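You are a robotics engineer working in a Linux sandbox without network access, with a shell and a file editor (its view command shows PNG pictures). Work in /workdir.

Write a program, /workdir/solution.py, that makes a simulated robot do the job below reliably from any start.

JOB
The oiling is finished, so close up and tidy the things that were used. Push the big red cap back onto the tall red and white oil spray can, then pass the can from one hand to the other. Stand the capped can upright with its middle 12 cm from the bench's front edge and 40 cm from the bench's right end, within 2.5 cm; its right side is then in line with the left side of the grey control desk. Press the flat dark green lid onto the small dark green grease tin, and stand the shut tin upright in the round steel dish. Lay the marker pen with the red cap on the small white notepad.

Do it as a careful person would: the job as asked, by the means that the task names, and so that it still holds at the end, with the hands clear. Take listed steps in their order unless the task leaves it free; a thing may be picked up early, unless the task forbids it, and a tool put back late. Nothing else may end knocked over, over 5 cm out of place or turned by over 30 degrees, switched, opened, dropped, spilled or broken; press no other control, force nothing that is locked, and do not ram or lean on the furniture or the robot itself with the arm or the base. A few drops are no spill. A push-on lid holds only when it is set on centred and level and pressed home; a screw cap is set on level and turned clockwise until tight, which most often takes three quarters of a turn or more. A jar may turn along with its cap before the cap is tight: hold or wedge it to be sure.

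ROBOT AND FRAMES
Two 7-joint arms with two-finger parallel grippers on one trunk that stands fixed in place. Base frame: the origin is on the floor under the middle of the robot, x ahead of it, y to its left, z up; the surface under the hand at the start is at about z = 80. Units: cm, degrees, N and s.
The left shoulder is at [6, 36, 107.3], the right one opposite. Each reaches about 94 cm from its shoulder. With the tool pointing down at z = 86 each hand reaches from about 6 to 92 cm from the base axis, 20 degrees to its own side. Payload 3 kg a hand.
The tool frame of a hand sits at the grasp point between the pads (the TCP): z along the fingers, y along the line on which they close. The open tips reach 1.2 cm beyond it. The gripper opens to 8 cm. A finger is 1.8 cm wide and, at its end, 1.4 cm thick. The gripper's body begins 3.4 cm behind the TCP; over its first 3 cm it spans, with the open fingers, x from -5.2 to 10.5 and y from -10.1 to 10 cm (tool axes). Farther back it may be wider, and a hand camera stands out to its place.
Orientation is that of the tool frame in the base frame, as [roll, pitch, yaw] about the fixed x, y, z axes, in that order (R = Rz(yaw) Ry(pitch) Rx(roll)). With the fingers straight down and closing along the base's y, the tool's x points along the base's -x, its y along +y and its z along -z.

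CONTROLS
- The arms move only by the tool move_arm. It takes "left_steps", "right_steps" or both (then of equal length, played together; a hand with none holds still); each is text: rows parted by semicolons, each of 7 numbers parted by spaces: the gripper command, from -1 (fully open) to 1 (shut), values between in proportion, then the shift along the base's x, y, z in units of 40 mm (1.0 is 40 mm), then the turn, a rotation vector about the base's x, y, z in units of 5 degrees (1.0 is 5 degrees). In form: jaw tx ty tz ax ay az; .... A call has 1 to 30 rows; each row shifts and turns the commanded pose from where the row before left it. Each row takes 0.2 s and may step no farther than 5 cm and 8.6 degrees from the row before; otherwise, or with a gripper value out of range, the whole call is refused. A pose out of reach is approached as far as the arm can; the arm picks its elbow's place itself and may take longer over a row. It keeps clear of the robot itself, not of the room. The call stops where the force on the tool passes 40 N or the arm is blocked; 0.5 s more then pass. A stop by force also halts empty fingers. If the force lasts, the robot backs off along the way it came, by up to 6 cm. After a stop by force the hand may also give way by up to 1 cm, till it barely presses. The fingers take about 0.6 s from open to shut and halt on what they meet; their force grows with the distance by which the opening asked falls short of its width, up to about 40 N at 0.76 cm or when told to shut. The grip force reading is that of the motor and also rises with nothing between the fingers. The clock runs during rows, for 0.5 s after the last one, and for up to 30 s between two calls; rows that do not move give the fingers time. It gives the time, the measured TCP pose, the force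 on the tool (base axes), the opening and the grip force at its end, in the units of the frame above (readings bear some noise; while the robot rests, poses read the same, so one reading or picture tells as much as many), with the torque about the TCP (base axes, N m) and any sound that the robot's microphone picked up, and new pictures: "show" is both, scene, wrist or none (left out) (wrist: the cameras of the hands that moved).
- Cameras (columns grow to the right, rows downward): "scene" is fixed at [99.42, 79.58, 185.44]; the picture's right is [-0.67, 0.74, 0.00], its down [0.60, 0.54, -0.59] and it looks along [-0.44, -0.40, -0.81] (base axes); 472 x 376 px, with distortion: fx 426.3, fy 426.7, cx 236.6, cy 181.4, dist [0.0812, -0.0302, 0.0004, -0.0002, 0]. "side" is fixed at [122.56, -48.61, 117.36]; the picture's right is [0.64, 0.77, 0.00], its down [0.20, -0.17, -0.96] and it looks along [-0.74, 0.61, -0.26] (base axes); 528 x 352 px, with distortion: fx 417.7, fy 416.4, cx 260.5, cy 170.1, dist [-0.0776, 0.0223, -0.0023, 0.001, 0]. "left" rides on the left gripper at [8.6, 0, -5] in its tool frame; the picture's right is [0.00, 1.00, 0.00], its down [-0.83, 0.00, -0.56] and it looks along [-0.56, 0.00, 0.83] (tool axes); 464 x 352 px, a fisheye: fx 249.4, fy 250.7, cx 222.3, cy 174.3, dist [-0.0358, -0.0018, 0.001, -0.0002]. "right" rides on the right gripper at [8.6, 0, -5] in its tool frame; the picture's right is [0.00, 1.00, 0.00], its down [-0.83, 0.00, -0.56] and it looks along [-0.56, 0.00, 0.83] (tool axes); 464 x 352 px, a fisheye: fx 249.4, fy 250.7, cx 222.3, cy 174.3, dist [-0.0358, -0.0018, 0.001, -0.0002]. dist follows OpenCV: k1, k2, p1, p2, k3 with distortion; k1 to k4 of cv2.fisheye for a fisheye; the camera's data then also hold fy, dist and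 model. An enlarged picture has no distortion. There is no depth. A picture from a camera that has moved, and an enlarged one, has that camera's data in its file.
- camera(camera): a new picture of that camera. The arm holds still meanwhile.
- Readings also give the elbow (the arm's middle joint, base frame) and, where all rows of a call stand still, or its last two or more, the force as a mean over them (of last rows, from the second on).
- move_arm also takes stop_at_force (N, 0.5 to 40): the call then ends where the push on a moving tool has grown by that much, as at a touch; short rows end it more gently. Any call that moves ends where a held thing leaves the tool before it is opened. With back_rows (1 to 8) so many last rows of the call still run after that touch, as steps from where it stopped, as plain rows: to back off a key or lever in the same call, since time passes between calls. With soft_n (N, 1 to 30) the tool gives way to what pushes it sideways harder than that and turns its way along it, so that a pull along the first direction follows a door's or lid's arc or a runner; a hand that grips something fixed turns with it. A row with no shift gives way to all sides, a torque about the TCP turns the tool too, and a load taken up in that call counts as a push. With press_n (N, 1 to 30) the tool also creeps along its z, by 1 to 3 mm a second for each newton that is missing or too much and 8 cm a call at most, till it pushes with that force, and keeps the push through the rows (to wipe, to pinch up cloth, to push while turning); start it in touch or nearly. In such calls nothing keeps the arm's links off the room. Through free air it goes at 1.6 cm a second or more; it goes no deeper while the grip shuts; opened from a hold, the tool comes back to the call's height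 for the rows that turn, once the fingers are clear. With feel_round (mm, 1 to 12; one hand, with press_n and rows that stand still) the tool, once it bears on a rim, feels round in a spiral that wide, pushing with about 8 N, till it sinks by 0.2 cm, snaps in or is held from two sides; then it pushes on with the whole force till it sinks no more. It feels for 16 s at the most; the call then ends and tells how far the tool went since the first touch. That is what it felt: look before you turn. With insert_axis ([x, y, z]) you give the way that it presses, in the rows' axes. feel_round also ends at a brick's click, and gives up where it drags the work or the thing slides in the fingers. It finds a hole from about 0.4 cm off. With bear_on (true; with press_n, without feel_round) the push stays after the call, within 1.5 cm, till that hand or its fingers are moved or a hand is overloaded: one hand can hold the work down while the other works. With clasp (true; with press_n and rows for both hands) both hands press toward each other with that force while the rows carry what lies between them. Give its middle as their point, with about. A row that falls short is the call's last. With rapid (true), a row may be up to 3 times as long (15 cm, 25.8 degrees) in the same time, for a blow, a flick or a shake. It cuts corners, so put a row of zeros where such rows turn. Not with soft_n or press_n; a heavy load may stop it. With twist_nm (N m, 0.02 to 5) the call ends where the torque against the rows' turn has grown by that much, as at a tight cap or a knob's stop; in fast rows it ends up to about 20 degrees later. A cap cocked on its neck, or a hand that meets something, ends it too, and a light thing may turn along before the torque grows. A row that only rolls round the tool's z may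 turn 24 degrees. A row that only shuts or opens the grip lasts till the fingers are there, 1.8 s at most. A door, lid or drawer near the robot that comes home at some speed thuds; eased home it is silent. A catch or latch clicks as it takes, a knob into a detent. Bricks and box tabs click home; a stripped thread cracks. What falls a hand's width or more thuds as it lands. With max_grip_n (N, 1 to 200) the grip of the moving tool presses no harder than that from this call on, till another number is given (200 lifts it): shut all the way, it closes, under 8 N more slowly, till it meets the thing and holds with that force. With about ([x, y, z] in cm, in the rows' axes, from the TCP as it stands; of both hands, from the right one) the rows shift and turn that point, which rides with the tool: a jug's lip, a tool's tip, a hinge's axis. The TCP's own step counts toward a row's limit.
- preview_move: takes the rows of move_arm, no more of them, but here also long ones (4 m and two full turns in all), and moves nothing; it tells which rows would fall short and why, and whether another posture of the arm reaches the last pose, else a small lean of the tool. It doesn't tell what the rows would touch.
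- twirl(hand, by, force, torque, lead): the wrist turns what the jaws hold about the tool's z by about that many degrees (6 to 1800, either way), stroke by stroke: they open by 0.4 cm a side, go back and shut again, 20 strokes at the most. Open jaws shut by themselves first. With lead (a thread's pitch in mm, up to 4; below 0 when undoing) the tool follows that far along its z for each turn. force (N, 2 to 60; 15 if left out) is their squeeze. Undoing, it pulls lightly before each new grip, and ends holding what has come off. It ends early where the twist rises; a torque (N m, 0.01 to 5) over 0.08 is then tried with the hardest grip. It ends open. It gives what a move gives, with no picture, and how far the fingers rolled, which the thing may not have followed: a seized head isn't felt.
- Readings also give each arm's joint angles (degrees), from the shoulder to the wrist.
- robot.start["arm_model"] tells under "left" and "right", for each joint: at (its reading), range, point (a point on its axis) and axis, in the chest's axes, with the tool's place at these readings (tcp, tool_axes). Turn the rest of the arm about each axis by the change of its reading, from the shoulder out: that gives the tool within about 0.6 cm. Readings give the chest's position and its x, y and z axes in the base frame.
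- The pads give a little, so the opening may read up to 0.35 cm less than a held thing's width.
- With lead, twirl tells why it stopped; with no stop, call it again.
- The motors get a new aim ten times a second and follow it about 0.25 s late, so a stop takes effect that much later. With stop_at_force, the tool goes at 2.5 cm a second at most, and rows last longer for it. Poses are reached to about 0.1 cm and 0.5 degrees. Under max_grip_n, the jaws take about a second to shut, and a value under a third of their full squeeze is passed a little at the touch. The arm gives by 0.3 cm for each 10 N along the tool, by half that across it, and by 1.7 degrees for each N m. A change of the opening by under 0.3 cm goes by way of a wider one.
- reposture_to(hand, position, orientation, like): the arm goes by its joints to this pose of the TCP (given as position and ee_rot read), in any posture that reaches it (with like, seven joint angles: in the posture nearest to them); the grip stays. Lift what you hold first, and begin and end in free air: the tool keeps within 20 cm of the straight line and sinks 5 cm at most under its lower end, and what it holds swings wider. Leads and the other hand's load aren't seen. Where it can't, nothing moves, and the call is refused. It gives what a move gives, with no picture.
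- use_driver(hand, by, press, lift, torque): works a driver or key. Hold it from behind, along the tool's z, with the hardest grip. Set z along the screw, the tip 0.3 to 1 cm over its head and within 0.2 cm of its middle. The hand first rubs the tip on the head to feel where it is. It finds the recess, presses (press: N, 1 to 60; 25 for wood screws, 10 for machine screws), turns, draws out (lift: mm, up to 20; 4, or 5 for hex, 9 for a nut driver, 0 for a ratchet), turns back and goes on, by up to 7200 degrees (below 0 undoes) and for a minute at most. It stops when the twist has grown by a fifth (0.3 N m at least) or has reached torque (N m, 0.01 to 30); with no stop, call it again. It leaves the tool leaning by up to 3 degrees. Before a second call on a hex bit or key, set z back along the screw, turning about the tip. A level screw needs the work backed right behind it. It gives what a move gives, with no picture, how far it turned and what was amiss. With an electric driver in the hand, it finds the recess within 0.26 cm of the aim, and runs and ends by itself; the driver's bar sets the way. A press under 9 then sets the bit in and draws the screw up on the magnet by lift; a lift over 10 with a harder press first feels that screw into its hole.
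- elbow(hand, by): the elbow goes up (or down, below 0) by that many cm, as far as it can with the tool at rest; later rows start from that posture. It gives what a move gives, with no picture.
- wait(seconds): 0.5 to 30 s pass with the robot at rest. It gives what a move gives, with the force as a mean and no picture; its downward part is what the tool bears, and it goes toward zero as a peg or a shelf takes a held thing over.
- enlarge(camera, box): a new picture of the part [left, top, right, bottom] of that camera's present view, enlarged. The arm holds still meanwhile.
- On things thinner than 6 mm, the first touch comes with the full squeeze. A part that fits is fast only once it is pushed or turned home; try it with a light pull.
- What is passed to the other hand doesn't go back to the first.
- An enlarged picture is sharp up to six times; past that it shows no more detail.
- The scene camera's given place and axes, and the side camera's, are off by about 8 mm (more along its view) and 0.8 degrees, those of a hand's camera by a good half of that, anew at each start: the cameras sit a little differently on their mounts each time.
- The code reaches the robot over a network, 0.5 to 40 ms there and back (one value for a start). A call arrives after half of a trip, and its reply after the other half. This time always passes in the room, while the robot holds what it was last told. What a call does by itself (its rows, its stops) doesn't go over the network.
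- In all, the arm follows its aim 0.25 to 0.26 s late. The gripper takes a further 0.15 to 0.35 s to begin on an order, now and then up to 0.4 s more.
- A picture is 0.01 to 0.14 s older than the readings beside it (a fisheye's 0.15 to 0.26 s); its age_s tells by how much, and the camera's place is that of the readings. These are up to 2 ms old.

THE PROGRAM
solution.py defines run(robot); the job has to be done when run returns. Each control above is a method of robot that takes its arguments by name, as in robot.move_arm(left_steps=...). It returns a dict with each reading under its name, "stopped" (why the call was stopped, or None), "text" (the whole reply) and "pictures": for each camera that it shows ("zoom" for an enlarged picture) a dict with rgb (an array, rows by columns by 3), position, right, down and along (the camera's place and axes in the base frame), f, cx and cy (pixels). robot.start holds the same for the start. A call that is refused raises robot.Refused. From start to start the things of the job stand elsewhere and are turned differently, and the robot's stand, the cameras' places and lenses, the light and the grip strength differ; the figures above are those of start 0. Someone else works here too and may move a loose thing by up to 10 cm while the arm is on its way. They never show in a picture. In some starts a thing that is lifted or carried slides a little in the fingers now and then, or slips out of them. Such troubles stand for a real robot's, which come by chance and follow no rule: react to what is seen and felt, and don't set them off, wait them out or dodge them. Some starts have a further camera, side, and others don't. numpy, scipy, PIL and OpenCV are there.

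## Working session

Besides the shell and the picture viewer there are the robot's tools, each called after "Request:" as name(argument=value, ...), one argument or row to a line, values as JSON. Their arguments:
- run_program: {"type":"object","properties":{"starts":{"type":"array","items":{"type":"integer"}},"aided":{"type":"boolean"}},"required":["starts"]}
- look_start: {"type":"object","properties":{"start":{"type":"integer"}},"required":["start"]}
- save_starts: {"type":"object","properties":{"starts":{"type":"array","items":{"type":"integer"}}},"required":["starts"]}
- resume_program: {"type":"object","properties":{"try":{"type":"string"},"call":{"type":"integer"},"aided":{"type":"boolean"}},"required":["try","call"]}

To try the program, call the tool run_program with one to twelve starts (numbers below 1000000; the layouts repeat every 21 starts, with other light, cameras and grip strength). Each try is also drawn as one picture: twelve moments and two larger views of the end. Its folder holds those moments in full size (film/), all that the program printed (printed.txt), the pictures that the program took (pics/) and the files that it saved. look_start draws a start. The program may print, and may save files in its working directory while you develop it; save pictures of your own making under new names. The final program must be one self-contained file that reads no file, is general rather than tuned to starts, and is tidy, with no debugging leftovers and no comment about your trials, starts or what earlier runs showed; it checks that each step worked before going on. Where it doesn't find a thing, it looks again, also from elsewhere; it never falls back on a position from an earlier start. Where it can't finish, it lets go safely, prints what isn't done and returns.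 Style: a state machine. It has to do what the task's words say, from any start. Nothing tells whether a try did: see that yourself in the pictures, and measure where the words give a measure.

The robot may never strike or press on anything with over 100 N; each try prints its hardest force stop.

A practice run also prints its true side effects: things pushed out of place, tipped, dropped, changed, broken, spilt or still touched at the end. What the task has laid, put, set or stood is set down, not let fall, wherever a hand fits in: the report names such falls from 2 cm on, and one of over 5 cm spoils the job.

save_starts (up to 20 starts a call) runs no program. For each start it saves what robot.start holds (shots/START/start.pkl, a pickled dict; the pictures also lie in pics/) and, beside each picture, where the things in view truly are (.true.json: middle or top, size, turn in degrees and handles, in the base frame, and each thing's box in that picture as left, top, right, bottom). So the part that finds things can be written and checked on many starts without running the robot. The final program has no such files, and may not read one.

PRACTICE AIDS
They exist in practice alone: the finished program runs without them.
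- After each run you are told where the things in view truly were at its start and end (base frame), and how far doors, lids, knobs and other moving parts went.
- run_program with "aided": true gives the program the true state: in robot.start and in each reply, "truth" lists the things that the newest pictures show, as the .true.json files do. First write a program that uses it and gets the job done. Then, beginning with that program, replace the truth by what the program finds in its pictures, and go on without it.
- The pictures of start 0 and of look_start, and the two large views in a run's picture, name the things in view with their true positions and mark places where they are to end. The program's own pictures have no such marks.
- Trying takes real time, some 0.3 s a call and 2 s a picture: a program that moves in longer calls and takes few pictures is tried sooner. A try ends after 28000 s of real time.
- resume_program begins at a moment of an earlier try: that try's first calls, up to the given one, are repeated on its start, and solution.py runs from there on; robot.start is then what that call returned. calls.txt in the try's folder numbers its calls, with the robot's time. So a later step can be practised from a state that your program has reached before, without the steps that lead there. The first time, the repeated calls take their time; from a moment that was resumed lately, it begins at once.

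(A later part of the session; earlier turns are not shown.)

```bash
cd /workdir; cat src/h_job.py; cat dev/hook.py; cat dev/tr.sh
```

```text
# ------------------------------------------------------------------ the job

LEEWAY = {"can": 1.5, "tin": 2.5, "pen": 2.5}


class Job(Workplace):
    """A state machine: each state is a method that returns the next one."""

    def __init__(self, robot):
        super().__init__(robot)
        self.passed = False
        self.patience = 14
        self.handy_at = dict.fromkeys(NAMES, NOWHERE)

    def run(self):
        after_trouble = {self.draw_back: self.put_back, self.put_back: self.release, self.release: self.resume}
        state = self.survey
        while state:
            try:
                state = state()
            except (Setback, self.robot.Refused) as trouble:
                print(f"{state.__name__}: {trouble}")
                self.patience -= 4 if state == self.survey else 1
                state = after_trouble.get(state, self.draw_back)

    # ---- what is to be done

    def target(self, name):
        """The thing as it is to end."""
        if name == "can":
            return Thing("capped can", *self.bench.to_base(*CAN_PLACE))
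        base = self.things[BASE_OF[name]]
        return self.things[name].at(base.xy, yaw=base.yaw, floor=base.floor + SEAT_OF[name])

    def is_placed(self, name):
        """Whether the thing is in its place, and still where a hand has set it down."""
        thing = self.things.get(name)
        return (thing is not None and not thing.toppled and thing.gap(self.set_at[name]) < 1.2
                and thing.gap(self.target(name).xy) < LEEWAY[name])

    def steps_left(self):
        steps = (("cap" not in self.loose, self.cap_can, "push the cap onto the can"),
                 (self.passed, self.pass_can, "pass the can to the other hand"),
                 (self.passed and self.is_placed("can"), self.stand_can, "stand the can in its place"),
                 ("lid" not in self.loose, self.shut_tin, "press the lid onto the tin"),
                 ("lid" not in self.loose and self.is_placed("tin"), self.stow_tin, "stand the tin in the dish"),
                 (self.is_placed("pen"), self.lay_pen, "lay the pen on the notepad"))
        return [(state, words) for done, state, words in steps if not done]

    def plan(self, name, thing=None, solids=None):
        """The transfer that takes the thing to its target."""
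        solids = solids or self.solids
        arms = {"cap": [self.left], "can": [self.right]}.get(name, self.arms)
        steepest = {"cap": 8, "lid": 16, "tin": 16}.get(name, 26)
        return plan_transfer(arms, thing or self.things[name], self.target(name), solids(name),
                             solids(name, BASE_OF.get(name)), steepest)

    def hemmed_in(self):
        """A thing still to be handled that has too little room where it is, with its rating; else None."""
        for name in ("cap", "tin", "lid", "pen"):
            if name not in self.loose or (name in LEEWAY and "lid" not in self.loose and self.is_placed(name)):
                continue
            thing = self.things[name]
            if thing.gap(self.handy_at[name]) > 1.5 and not thing.perched:
                rating = self.prospect(name, thing)
                if rating < FAIR_RATING:
                    return name, rating
                self.handy_at[name] = thing.xy
        return None

    # ---- states

    def survey(self):
        if not self.bench:
            self.measure_bench()
        self.look_round()
        return self.decide

    def decide(self):
        steps = self.steps_left()
        if not steps:
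            return self.review
        if any(thing.toppled for thing in self.things.values()):
            return self.turn_over
        return self.make_room if self.hemmed_in() else steps[0][0]

    def turn_over(self):
        """Turns a thing that has toppled: from upturned to lying, or from lying to upright."""
        name = next(name for name, thing in self.things.items() if thing.toppled)
        arms = [self.right] if name == "can" and self.passed else self.arms
        spots = self.free_spots(name, replace(self.things[name], lying=False))[:80:2]
        arm = self.pick(name, lambda: plan_turn(arms, self.things[name], spots, self.solids(name)))
        thing = arm.load.thing
        _, before, after = plan_turned_place(arm, thing, arm.pose[4], spots, self.solids())
        self.travel(arm, before)
        arm.move(raised(after, TURN_HEIGHT))
        turned = thing.at(after, yaw=after[3] + 180, lying=thing.upturned, upturned=False, floor=BENCH + 0.8)
        arm.load = replace(arm.load, thing=turned, pose=after)
        self.lower(arm, BENCH)
        self.withdraw(arm)
        self.patience -= 1
        return self.resume

    def make_room(self):
        """Moves aside a thing that the can, standing in its place, or something else would hem in."""
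        name, rating = self.hemmed_in()

        def plan(spot):
            return plan_transfer(self.arms, self.things[name], spot, self.solids(name), None, 26)

        best, least = None, rating + 0.3
        on_the_spot = plan(self.things[name]).rating
        for spot in self.free_spots(name, self.things[name]):
            rating = self.prospect(name, spot)
            if rating > least and plan(spot).rating > max(LEAST_RATING, on_the_spot - 0.5):
                best, least = spot, rating
                if rating > GOOD_RATING + 0.3:
                    break
        if best:
            self.put(self.pick(name, lambda: plan(best)), best)
        self.handy_at[name] = self.things[name].xy
        return self.decide

    def cap_can(self):
        arm = self.pick("cap", lambda: self.plan("cap"))
        place = self.bring(arm, "cap")
        arm.move(raised(place, arm.load.play + 2.0))
        arm.creep(raised(place, -0.3), 0.35, 3.0)
        if not self.press_on(arm, (10, 20, 30), place[2]):
            raise Setback("the cap did not snap onto the can")
        self.join("cap", arm, "capped can")
        return self.decide

    def pass_can(self):
        left, right = self.arms
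        target = self.target("can")
        self.pick("can", lambda: plan_transfer([left], self.things["can"], target, self.solids("can"), None, 0))
        _, grip = plan_side_grip(right, target.xy, self.solids())
        lift, back = left.load.play + CARRY_HEIGHT, np.r_[heading(grip[3]), 0, 0]
        self.travel(left, raised(left.load.pose_for(target, grip[3]), lift))
        right.opening = 8.0
        self.travel(right, raised(grip + 14 * back, lift + 4))
        right.move(raised(grip + 6 * back, lift))
        left.rest(4)
        if left.force[2] > -1.5:
            raise Setback("the can does not hang from its cap")
        if right.feel(-6 * back[:3], 5.0):
            raise Setback("the right hand met something on its way to the can")
        self.close(right, "can", left.load.carried(left.pose))
        self.let_go(left, 8.0)
        self.passed = True
        left.move(raised(left.pose, 5.0))
        self.park(left)
        return self.stand_can

    def stand_can(self):
        arm = self.right
        if arm.load:
            self.lower(arm, BENCH)
            self.withdraw(arm)
            self.look_again(arm, "can")
            self.park(arm)
        else:
            self.put(self.pick("can", lambda: self.plan("can")), self.target("can"))
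        return self.decide

    def shut_tin(self):
        arm = self.pick("lid", lambda: self.plan("lid"))
        self.bring(arm, "lid")
        if not any(self.seat_lid(arm) for _ in range(3)):
            raise Setback("the lid did not snap onto the tin")
        self.join("lid", arm, "shut tin")
        return self.decide

    def stow_tin(self):
        return self.put_away("tin")

    def lay_pen(self):
        return self.put_away("pen")

    def review(self):
        """Looks whether all is as it should be."""
        self.look_round()
        if not self.steps_left():
            return self.finish
        self.patience -= 3
        return self.decide if self.patience > 0 else self.give_up

    def finish(self):
        for arm in self.arms:
            self.park(arm)
        print("The job is done.")
        return None

    def draw_back(self):
        """After a setback, first the empty hands go clear."""
        for arm in self.arms:
            arm.halt()
            if not arm.load and arm.position[2] < BENCH + 21:
                arm.set_opening(min(8.0, max(arm.opening, arm.width + 1.2)))
                self.withdraw(arm)
        return self.put_back

    def put_back(self):
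        for arm in self.arms:
            if arm.load and arm.pose[4] < 45:
                arm.move(raised(arm.pose, arm.load.play + 1.5))
                self.put(arm, self.things[arm.load.name])
        return self.release

    def release(self):
        """What could not be put back is lowered till it rests, right where it is."""
        for arm in self.arms:
            if arm.load:
                arm.halt()
                thing = arm.load.carried(arm.pose)
                arm.feel((BENCH - 0.5 - thing.floor) * UP, 3.0, pace=0.25)
                self.things[arm.load.name] = replace(thing, floor=BENCH)
                self.let_go(arm, opening_for(thing))
                self.withdraw(arm)
        return self.resume

    def resume(self):
        return self.survey if self.patience > 0 else self.give_up

    def give_up(self):
        print("Not done: " + "; ".join(words for _, words in self.steps_left()))
        return None

    # ---- parts of states

    def prospect(self, name, thing):
        """How well the thing could be handled there, once the can stands in its place."""
        if name == "cap":
            return self.plan(name, thing).rating
        can = self.target("can")

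        def solids(*without):
            return self.solids("can", "cap", *without) + [can.solid()]

        rating = self.plan(name, thing, solids).rating
        if not self.passed:
            rating = min(rating, plan_side_grip(self.right, can.xy, [thing.solid()])[0],
                         can.solid().distance(thing.footprint()).min() - 1.0)
        if thing.kind == "tin":
            lid = Thing("lid", thing.x, thing.y, floor=thing.floor + SEAT_OF["lid"])
            rating = min(rating, plan_transfer(self.arms, lid, lid, solids("tin", "lid")).rating)
        return rating

    def free_spots(self, name, thing):
        """The thing at places where it is well apart from all else, the handiest first."""
        can = self.target("can")
        solids = [replace(solid, hollow=False) for solid in self.solids(name)] + [can.solid()]
        spots = [thing.at(self.bench.to_base(depth, length), yaw=self.bench.yaw + yaw, floor=BENCH)
                 for depth in np.arange(5.0, 25.0, 3.0) for length in np.arange(8.0, 98.0, 3.0)
                 for yaw in ((0, 90) if thing.lying else (0,))]
        spots = [spot for spot in spots if self.bench.to_bench(spot.footprint())[0].min() > 2.5
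                 and min(solid.distance(spot.footprint()).min() for solid in solids) > 3.0]
        if name != "can" and not self.passed:
            paths = bent_paths(self.things["can"].xy, can.xy, BENDS)
            ways = [paths[path_risks(paths, can, self.solids("can", "cap", "lid", name), self.bench).argmin()]]
            if name != "cap" and "cap" in self.things:
                ways.append(np.linspace(self.things["cap"].xy, self.things["can"].xy, 9))
            spots = [spot for spot in spots if min(map(spot.gap, np.vstack(ways))) > spot.size.radius + 5.0]

        def risk(start, goal, solids):
            return path_risks(bent_paths(start.xy, goal.xy, BENDS[::7]), thing, solids, self.bench).min()

        later = self.solids(name, BASE_OF.get(name), "can", "cap")
        if name != "can":
            later.append(replace(can.solid(), border=7.0))
        return sorted(spots, key=lambda spot: 8 * risk(thing, spot, self.solids(name))
                      + 3 * risk(spot, self.target(name), later) + 4 * max(0.0, 18 - spot.gap(can.xy)))

    def bring(self, arm, name):
        """Carries the thing to just over its base; returns the pose that puts it there."""
        for _ in range(4):
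            base = self.things[BASE_OF[name]]
            place = plan_place(arm, self.target(name), self.solids(BASE_OF[name]))
            self.travel(arm, at_height(place, arm.load.height_over(base.floor + base.height + 1.2)))
            if self.look_again(arm, BASE_OF[name]) < 1.0:
                return arm.load.pose_for(self.target(name), place[3])
        raise Setback(f"the {BASE_OF[name]} does not keep still")

    def put_away(self, name):
        arm = self.pick(name, lambda: self.plan(name))
        arm.move(at_height(self.bring(arm, name), arm.pose[2]))
        self.set_down(arm, self.target(name).floor)
        return self.decide

    def press_on(self, arm, forces, home):
        """Presses ever harder, for the hand to sink to home; tells whether it snapped on, else it draws back."""
        touch = arm.pose
        for force in forces:
            arm.rest(8, press_n=force, insert_axis=[0, 0, -1])
            tilting = home + 0.35 < arm.position[2] < touch[2] - 0.15
            if arm.snapped or tilting:
                break
        if not arm.snapped:
            arm.move(raised(touch, 2.2))
            if arm.snapped:                     # at the last moment, so that its base has come along
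                arm.feel(-3.5 * UP, 3.0, pace=0.25)
        return arm.snapped

    def seat_lid(self, arm):
        """Centres the lid over the tin by sight and presses it on; tells whether it snapped home."""
        tin = self.things["tin"]
        rim = tin.floor + tin.height
        place = arm.load.pose_for(replace(tin, floor=rim), arm.pose[3])
        arm.move(raised(place, 1.0))
        offset = find_lid_offset(self.picture(arm, CLOSE_BOX), arm.load.carried(arm.pose), tin)
        if offset is not None:
            place[:2] = arm.position[:2] + offset
        arm.creep(raised(place, -0.9), 0.16, 2.5)
        touch = arm.pose
        has_slid = touch[2] > place[2] + 0.2    # which misleads the eye
        if self.press_on(arm, () if has_slid else (6, 12, 18, 26), place[2] - 0.65):
            return True
        arm.load = replace(arm.load, thing=replace(arm.load.carried(touch), floor=rim), pose=touch)
        self.look_again(arm, "tin")
        return False

    def join(self, name, arm, kind):
        """Lets go of the cap or lid that has become part of its base."""
        base = BASE_OF[name]
        self.things[base] = self.things[base].at(arm.load.carried(arm.pose).xy, kind=kind)
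        self.loose.remove(name)
        del self.things[name]
        self.let_go(arm, opening_for(self.things[base], 1.6))
        self.rise(arm, base)

    def withdraw(self, arm):
        """Draws the open hand back along its fingers, then up."""
        back = np.r_[-arm.axes[:, 2], 0, 0]
        away = raised(arm.pose, 0.5) + 7 * back
        arm.move(away, pace=1.5)
        if arm.pose[4] > 45:
            arm.move(raised(away + 8 * back, 14))


def run(robot):
    Job(robot).run()


# ======================= development only =======================
import pickle,sys,traceback,time
TN={'penetrating oil can':'can','lid':'cap','grease tin':'tin','grease tin lid':'lid','marker pen':'pen','pad of test records':'pad','steel parts dish':'dish','front of the bench':'bench'}
LOG=[]; TRUTH={}; CALLS=[]
def where():
    f=sys._getframe(2); names=[]
    while f and len(names)<6:
        if f.f_code.co_name not in('play','run','rest','picture','look','<lambda>','<genexpr>','put_away','<module>'): names.append(f.f_code.co_name)
        if f.f_code.co_name=='run': break
        f=f.f_back
    return '/'.join(names[::-1])
class Spy:
    def __init__(s,r): s.r=r; s.start=r.start; s.Refused=r.Refused; s.last=r.start; s.n=0; s.note(r.start); s.job=None
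    def note(s,rep):
        s.seen={TN[t['name']]:t for t in rep.get('truth') or [] if t['name'] in TN}; TRUTH.update(s.seen)
    def move_arm(s,**k):
        rep=s.r.move_arm(**k); s.last=rep; s.n+=1
        h='left' if 'left_steps' in k else 'right'
        opt={a:b for a,b in k.items() if 'steps' not in a and a!='insert_axis'}
        CALLS.append('%d t%.1f %s %s n%d %s -> %s %s w%.2f F%s T%s j%s %s %s'%(s.n,rep['t'],where(),h[0],k[h+'_steps'].count(';')+1,opt or '',rep[h+'_position'],rep[h+'_ee_rot'],rep[h+'_gripper_width'],rep.get(h+'_mean force',rep[h+'_wrist_force']),rep[h+'_wrist_torque'],np.round(rep[h+'_joint angles']).astype(int).tolist(),str(rep['stopped'] or '').replace('the force on the tool changed by as much as was asked','touch').split('; the commanded')[0],{a:b for a,b in rep.items() if a not in s.start and 'mean' not in a and a not in('truth','stops so far') and 'joints allow' not in a and 'stopped in' not in a} or ''))
        return rep
    def enlarge(s,**k):
        rep=s.r.enlarge(**k); s.note(rep); s.n+=1
        p=dict(rep['pictures']['zoom']); p['rgb']=cv2.imencode('.png',p['rgb'])[1]
        arm=getattr(s.job,k['camera']); held=arm.load and arm.load.carried(arm.pose)
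        LOG.append(dict(n=s.n,tag=where(),cam=k['camera'],box=k['box'],pic=p,truth=s.seen,shift=arm.camera_shift,held=held and held.__dict__,things={n:t.__dict__ for n,t in s.job.things.items()},bench=s.job.bench and s.job.bench.__dict__,last={a:b for a,b in s.last.items() if a not in('pictures','truth','text')}))
        CALLS.append('%d pic %s %s'%(s.n,k['camera'],where()))
        if held and arm.load.name in s.seen:
            t=s.seen[arm.load.name]; d=np.array([*(np.array(t['centre'][:2])-held.xy),t['foot_top_z'][0]-held.floor])
            CALLS[-1]+=' held err %s tilt %s'%(d.round(2),t['tilt'])
            if 'lid'==arm.load.name and 'tin' in s.seen: CALLS[-1]+=' true off %s'%(np.array(s.seen['tin']['centre'])-t['centre'])[:2].round(2)
        return rep
def dump():
    pickle.dump(LOG,open('log.pkl','wb')); open('trace.txt','w').write('\n'.join(CALLS))
_flo=find_lid_offset
def find_lid_offset(*a):
    r=_flo(*a); CALLS.append(CALLS[-1].split()[0]+'   offset %s'%(None if r is None else r.round(2))); return r
_pr=plan_route
def plan_route(arm,goal,*a):
    t=time.process_time(); r=_pr(arm,goal,*a)
    if arm.load: CALLS.append(CALLS[-1].split()[0]+'   route %s %.1fs '%(arm.load.name,time.process_time()-t)+' '.join('(%.0f %.0f h%.1f)'%(p[0],p[1],arm.load.carried(p).floor-80) for p in [arm.pose,*r]))
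    return r
class DevJob(Job):
    def recognise(s,views,sought,find):
        missing=super().recognise(views,sought,find); out=[]
        for n in s.things:
            if n in TRUTH and not any(a.load and a.load.name==n for a in s.arms):
                t=TRUTH[n]; d=s.things[n].xy-t['centre'][:2]
                if n in sought or np.hypot(*d)>1: out.append('%s %s%s'%(n,d.round(2),(' tilt %s'%t['tilt'] if t['tilt']>8 else '')+(' LYING %.0f'%s.things[n].yaw if s.things[n].toppled and s.things[n].lying else '')+' UPTURNED'*s.things[n].upturned+' PERCHED'*s.things[n].perched))
                if np.hypot(*d)>1 and n in s.robot.seen: print('   off',s.robot.n,n,d.round(1),t['centre'],t['tilt'])
        CALLS.append('%d   seen %s missing %s'%(s.robot.n,', '.join(out),missing))
        return missing
    def draw_back(s):
        print('   at call',s.robot.n); return super().draw_back()
def run(robot):
    try:
        spy=Spy(robot); j=spy.job=DevJob(spy); j.run()
        if j.bench and 'bench' in TRUTH: CALLS.append('999 bench err %s'%np.round([j.bench.x-TRUTH['bench']['top'][0]+14.2,j.bench.y-TRUTH['bench']['top'][1]+80,j.bench.yaw],2))
    finally: dump()
#!/bin/bash
# tr.sh run from to [width] [grep]
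awk -v a=$2 -v b=$3 '$1>=a && $1<=b' /workdir/runs/$1/trace.txt | grep -E "${5:-.}" | sed -E 's/ j\[[^]]*\]//; s/ T\[[^]]*\]//; s/stopped in row ([0-9]+) \((left|right) hand\):/@\1/; s/.stop_at_force./saf/' | cut -c1-${4:-220}
```

Request:
run_program(
  starts=[7,3,16,20],
  aided=true,
)

```text
start 7: the program ran to its end; ended at 531 s after 307 calls; force stops 0; side effects: none; picture: runs/035_start7/film.png
truly, at the start (base frame, cm): penetrating oil can middle [76.0, 20.3, 88.1], turned -167.0 degrees; front of the bench top [63.2, 35.0, 80.0], turned -90.0 degrees; grease tin middle [75.8, 3.9, 82.5], turned -118.0 degrees; parts dish top [59.1, 14.4, 81.4], turned 123.0 degrees; marker pen middle [73.5, -20.4, 80.9], turned 80.0 degrees; pad of test records middle [56.1, -20.3, 80.4], turned 30.0 degrees; lid middle [70.0, 35.0, 82.3], turned -90.0 degrees; steel parts dish middle [59.1, 14.4, 82.1], turned 123.0 degrees; grease tin lid middle [72.0, -7.0, 80.5], turned -90.0 degrees
truly, at the end (base frame, cm): penetrating oil can middle [61.4, -4.7, 88.1], turned 133.0 degrees; front of the bench top [63.2, 35.0, 80.0], turned -90.0 degrees; grease tin middle [58.7, 14.2, 83.9], turned -132.0 degrees; parts dish top [59.1, 14.4, 81.4], turned 123.0 degrees; marker pen middle [55.9, -20.5, 81.7], turned 30.0 degrees; pad of test records middle [56.2, -20.3, 80.4], turned 30.0 degrees; grease tin lid middle [58.7, 14.2, 86.2], turned -79.0 degrees
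truly, parts that move: spring feeder slide slides from 0 (shut) to 66 (open) mm: 0 at the start, 0 to 0 on the way, 0 at the end; upper coils slides from 0 (shut) to 8 (open) mm: 0 at the start, 0 to 0 on the way, 0 at the end
   inject lid call 105 at [72.87, -5.12, 87.76] h 6.2
shut_tin: injected drop
   at call 105
       lid [72.7, -5.2, 80.5] tilt 0
   inject lid call 143 at [69.41, 4.41, 86.51] h 5.0
make_room: injected drop
   at call 143
       lid [69.6, 4.6, 80.5] tilt 0
   inject lid call 175 at [74.26, 8.16, 88.93] h 7.5
shut_tin: injected drop
   at call 175
       lid [73.9, 8.2, 80.5] tilt 0
       lid [58.7, 14.2, 86.2] tilt 0
The job is done.

start 3: the program ran to its end; ended at 459 s after 287 calls; force stops 0; side effects: none; picture: runs/035_start3/film.png
truly, at the start (base frame, cm): penetrating oil can middle [67.3, 18.7, 88.1], turned -61.0 degrees; front of the bench top [58.2, 30.0, 80.0], turned -90.0 degrees; grease tin middle [70.8, 0.7, 82.5], turned -21.0 degrees; parts dish top [51.0, 18.0, 81.4], turned 102.0 degrees; marker pen middle [67.4, -22.6, 80.9], turned -101.0 degrees; pad of test records middle [50.7, -24.7, 80.4], turned 28.0 degrees; grease tin lid middle [67.0, -12.0, 80.5], turned -90.0 degrees; lid middle [65.0, 30.0, 82.3], turned -90.0 degrees; steel parts dish middle [51.0, 18.0, 82.1], turned 102.0 degrees; tray of finished cylinders middle [79.2, -25.5, 80.6], turned -90.0 degrees; end cap middle [81.5, -25.6, 82.9], turned -50.0 degrees; end cap middle [81.7, -20.6, 82.9], turned -90.0 degrees; end cap middle [81.7, -30.6, 82.9], turned -10.0 degrees; finished cylinder middle [81.5, -25.6, 81.5], turned -50.0 degrees; finished cylinder middle [81.7, -20.6, 81.5], turned -90.0 degrees
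truly, at the end (base frame, cm): penetrating oil can middle [56.0, -9.9, 88.1], turned -121.0 degrees; front of the bench top [58.2, 30.0, 80.0], turned -90.0 degrees; grease tin middle [70.8, 0.7, 82.5], turned -21.0 degrees; parts dish top [51.0, 18.0, 81.4], turned 102.0 degrees; marker pen middle [67.4, -22.6, 80.9], turned -101.0 degrees; pad of test records middle [50.7, -24.7, 80.4], turned 28.0 degrees; red disc part middle [91.0, 34.5, 83.9], turned -90.0 degrees; lid middle [56.0, -9.9, 95.3], turned -135.0 degrees; steel parts dish middle [51.0, 18.0, 82.1], turned 102.0 degrees
truly, parts that move: spring feeder slide slides from 0 (shut) to 66 (open) mm: 0 at the start, 0 to 0 on the way, 0 at the end; upper coils slides from 0 (shut) to 8 (open) mm: 0 at the start, 0 to 0 on the way, 0 at the end
   inject lid call 108 at [66.9, -11.47, 91.84] h 10.3
shut_tin: injected drop
   at call 108
       lid [66.9, -11.5, 80.5] tilt 0
   inject lid call 140 at [66.55, -9.49, 95.75] h 14.3
shut_tin: injected drop
   at call 140
       lid [63.3, -7.7, 80.5] tilt 180
survey: not to be seen: lid
   at call 190
       lid [63.3, -7.7, 80.5] tilt 180
survey: not to be seen: lid
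   at call 237
       lid [63.3, -7.7, 80.5] tilt 180
survey: not to be seen: lid
   at call 285
Not done: press the lid onto the tin; stand the tin in the dish; lay the pen on the notepad

start 16: the program ran to its end; ended at 949 s after 545 calls; force stops 0; side effects: none; picture: runs/035_start16/film.png
truly, at the start (base frame, cm): penetrating oil can middle [80.2, 23.7, 88.1], turned 51.0 degrees; front of the bench top [68.2, 35.0, 80.0], turned -90.0 degrees; grease tin middle [75.4, 11.2, 82.5], turned -123.0 degrees; parts dish top [62.5, 15.3, 81.4], turned -5.0 degrees; marker pen middle [78.0, -21.0, 80.9], turned -90.0 degrees; pad of test records middle [68.7, -20.8, 80.4], turned -173.0 degrees; grease tin lid middle [77.0, -7.0, 80.5], turned -90.0 degrees; steel parts dish middle [62.5, 15.3, 82.1], turned -5.0 degrees; end cap middle [91.7, -15.7, 82.9], turned -90.0 degrees; end cap middle [91.5, -20.6, 82.9], turned -50.0 degrees; tray of finished cylinders middle [89.2, -20.5, 80.6], turned -90.0 degrees; end cap middle [91.7, -25.7, 82.9], turned -10.0 degrees; finished cylinder middle [91.7, -15.7, 81.5], turned -90.0 degrees; finished cylinder middle [91.5, -20.6, 81.5], turned -50.0 degrees
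truly, at the end (base frame, cm): penetrating oil can middle [66.3, -5.2, 88.1], turned -48.0 degrees; front of the bench top [68.2, 35.0, 80.0], turned -90.0 degrees; grease tin middle [75.4, 11.2, 82.5], turned -123.0 degrees; parts dish top [62.5, 15.3, 81.4], turned -5.0 degrees; marker pen middle [77.1, -25.5, 80.9], turned -124.0 degrees; pad of test records middle [68.7, -20.8, 80.4], turned -173.0 degrees; lid middle [66.3, -5.2, 95.3], turned 171.0 degrees; grease tin lid middle [75.9, -5.6, 80.5], turned -56.0 degrees; end cap middle [91.7, -15.7, 82.9], turned -90.0 degrees; finished cylinder middle [91.7, -15.7, 81.5], turned -90.0 degrees; end cap middle [91.5, -20.6, 82.9], turned -50.0 degrees; tray of finished cylinders middle [89.2, -20.5, 80.6], turned -90.0 degrees; finished cylinder middle [91.5, -20.6, 81.5], turned -50.0 degrees; end cap middle [91.7, -25.7, 82.9], turned -10.0 degrees; finished cylinder middle [91.7, -25.7, 81.5], turned -10.0 degrees; steel parts dish middle [62.5, 15.3, 82.1], turned -5.0 degrees
truly, parts that move: upper coils slides from 0 (shut) to 8 (open) mm: 0 at the start, 0 to 0 on the way, 0 at the end; spring feeder slide slides from 0 (shut) to 66 (open) mm: 0 at the start, 0 to 0 on the way, 0 at the end
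make_room: the pen slipped out of the right hand
   at call 40
       lid [77.0, -7.0, 80.5] tilt 0
shut_tin: the right hand does not get to the place for the lid
   at call 142
       lid [77.0, -7.0, 80.5] tilt 0
shut_tin: the right hand does not get to the place for the lid
   at call 179
       lid [77.0, -7.0, 80.5] tilt 0
shut_tin: the right hand does not get to the place for the lid
   at call 215
       lid [77.0, -7.2, 80.5] tilt 0
shut_tin: the right hand does not get to the place for the lid
   at call 251
       lid [76.9, -7.3, 80.5] tilt 0
shut_tin: the right hand does not get to the place for the lid
   at call 288
       lid [76.9, -7.4, 80.5] tilt 0
shut_tin: the right hand does not get to the place for the lid
   at call 323
       lid [76.8, -7.4, 80.5] tilt 0
shut_tin: the right hand does not get to the place for the lid
   at call 358
       lid [76.6, -7.4, 80.5] tilt 0
shut_tin: the right hand does not get to the place for the lid
   at call 394
       lid [76.6, -7.5, 80.5] tilt 0
shut_tin: the right hand does not get to the place for the lid
   at call 430
       lid [76.6, -7.5, 80.5] tilt 0
shut_tin: the right hand does not get to the place for the lid
   at call 465
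       lid [76.5, -7.6, 80.5] tilt 0
shut_tin: the right hand does not get to the place for the lid
   at call 501
       lid [76.5, -7.6, 80.5] tilt 0
   inject lid call 539 at [75.99, -5.64, 94.2] h 12.6
shut_tin: injected drop
   at call 539
draw_back: the right arm fell short of its aim: out of reach
Not done: press the lid onto the tin; stand the tin in the dish; lay the pen on the notepad

start 20: the program ran to its end; ended at 667 s after 375 calls; force stops 0; side effects: none; picture: runs/035_start20/film.png
truly, at the start (base frame, cm): penetrating oil can middle [75.6, 26.8, 88.1], turned -137.0 degrees; front of the bench top [63.2, 40.0, 80.0], turned -90.0 degrees; grease tin middle [74.6, 15.9, 82.5], turned 82.0 degrees; parts dish top [58.1, 22.5, 81.4], turned -15.0 degrees; marker pen middle [72.8, -13.3, 80.9], turned -101.0 degrees; pad of test records middle [61.2, -13.0, 80.4], turned -133.0 degrees; lid middle [70.0, 40.0, 82.3], turned -90.0 degrees; steel parts dish middle [58.1, 22.5, 82.1], turned -15.0 degrees; grease tin lid middle [72.0, -2.0, 80.5], turned -90.0 degrees; end cap middle [86.7, -10.7, 82.9], turned -90.0 degrees; end cap middle [86.5, -15.6, 82.9], turned -50.0 degrees
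truly, at the end (base frame, cm): penetrating oil can middle [60.7, 0.5, 88.1], turned 163.0 degrees; front of the bench top [63.2, 40.0, 80.0], turned -90.0 degrees; grease tin middle [74.6, 15.9, 82.5], turned 82.0 degrees; parts dish top [58.1, 22.5, 81.4], turned -15.0 degrees; marker pen middle [72.8, -13.3, 80.9], turned -101.0 degrees; pad of test records middle [61.2, -13.0, 80.4], turned -133.0 degrees; red disc part middle [96.1, 44.5, 83.9], turned -90.0 degrees; upper coils middle [97.0, 26.3, 92.9], slid to 0.0 (shut 0.0, open 0.8); steel parts dish middle [58.1, 22.5, 82.1], turned -15.0 degrees; coil spring middle [97.0, 26.3, 92.1], turned -90.0 degrees; grease tin lid middle [74.6, 15.5, 85.3], turned 91.0 degrees
truly, parts that move: upper coils slides from 0 (shut) to 8 (open) mm: 0 at the start, 0 to 0 on the way, 0 at the end; spring feeder slide slides from 0 (shut) to 66 (open) mm: 0 at the start, 0 to 0 on the way, 0 at the end
   inject lid call 112 at [74.72, 15.69, 88.42] h 6.9
shut_tin: injected drop
   at call 112
   off 130 lid [ -2.6 -17.4] [74.6, 15.5, 85.3] 16
   off 161 lid [ -2.6 -17.4] [74.6, 15.5, 85.3] 16
       lid [74.6, 15.5, 85.3] tilt 16
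survey: not to be seen: lid
   at call 161
   off 177 lid [ -2.6 -17.4] [74.6, 15.5, 85.3] 16
   off 209 lid [ -2.6 -17.4] [74.6, 15.5, 85.3] 16
       lid [74.6, 15.5, 85.3] tilt 16
survey: not to be seen: lid
   at call 209
   off 226 lid [ -2.6 -17.4] [74.6, 15.5, 85.3] 16
   off 259 lid [2.1 5.1] [74.6, 15.5, 85.3] 16
       lid [74.6, 15.5, 85.3] tilt 16
turn_over: no hand gets at the tin
   at call 259
   off 275 lid [2.1 5.1] [74.6, 15.5, 85.3] 16
       lid [74.6, 15.5, 85.3] tilt 16
   off 297 tin [-2.6  1.8] [74.6, 15.9, 82.5] 0
   off 302 tin [-1.2 -2.5] [74.6, 15.9, 82.5] 0
   off 307 tin [-2.2  2.3] [74.6, 15.9, 82.5] 0
   off 313 tin [-0.4 -2.7] [74.6, 15.9, 82.5] 0
   off 318 tin [-3.1  1.3] [74.6, 15.9, 82.5] 0
turn_over: the tin does not keep still
   at call 318
       lid [74.6, 15.5, 85.3] tilt 16
survey: not to be seen: lid
   at call 373
Not done: press the lid onto the tin; stand the tin in the dish; lay the pen on the notepad
```

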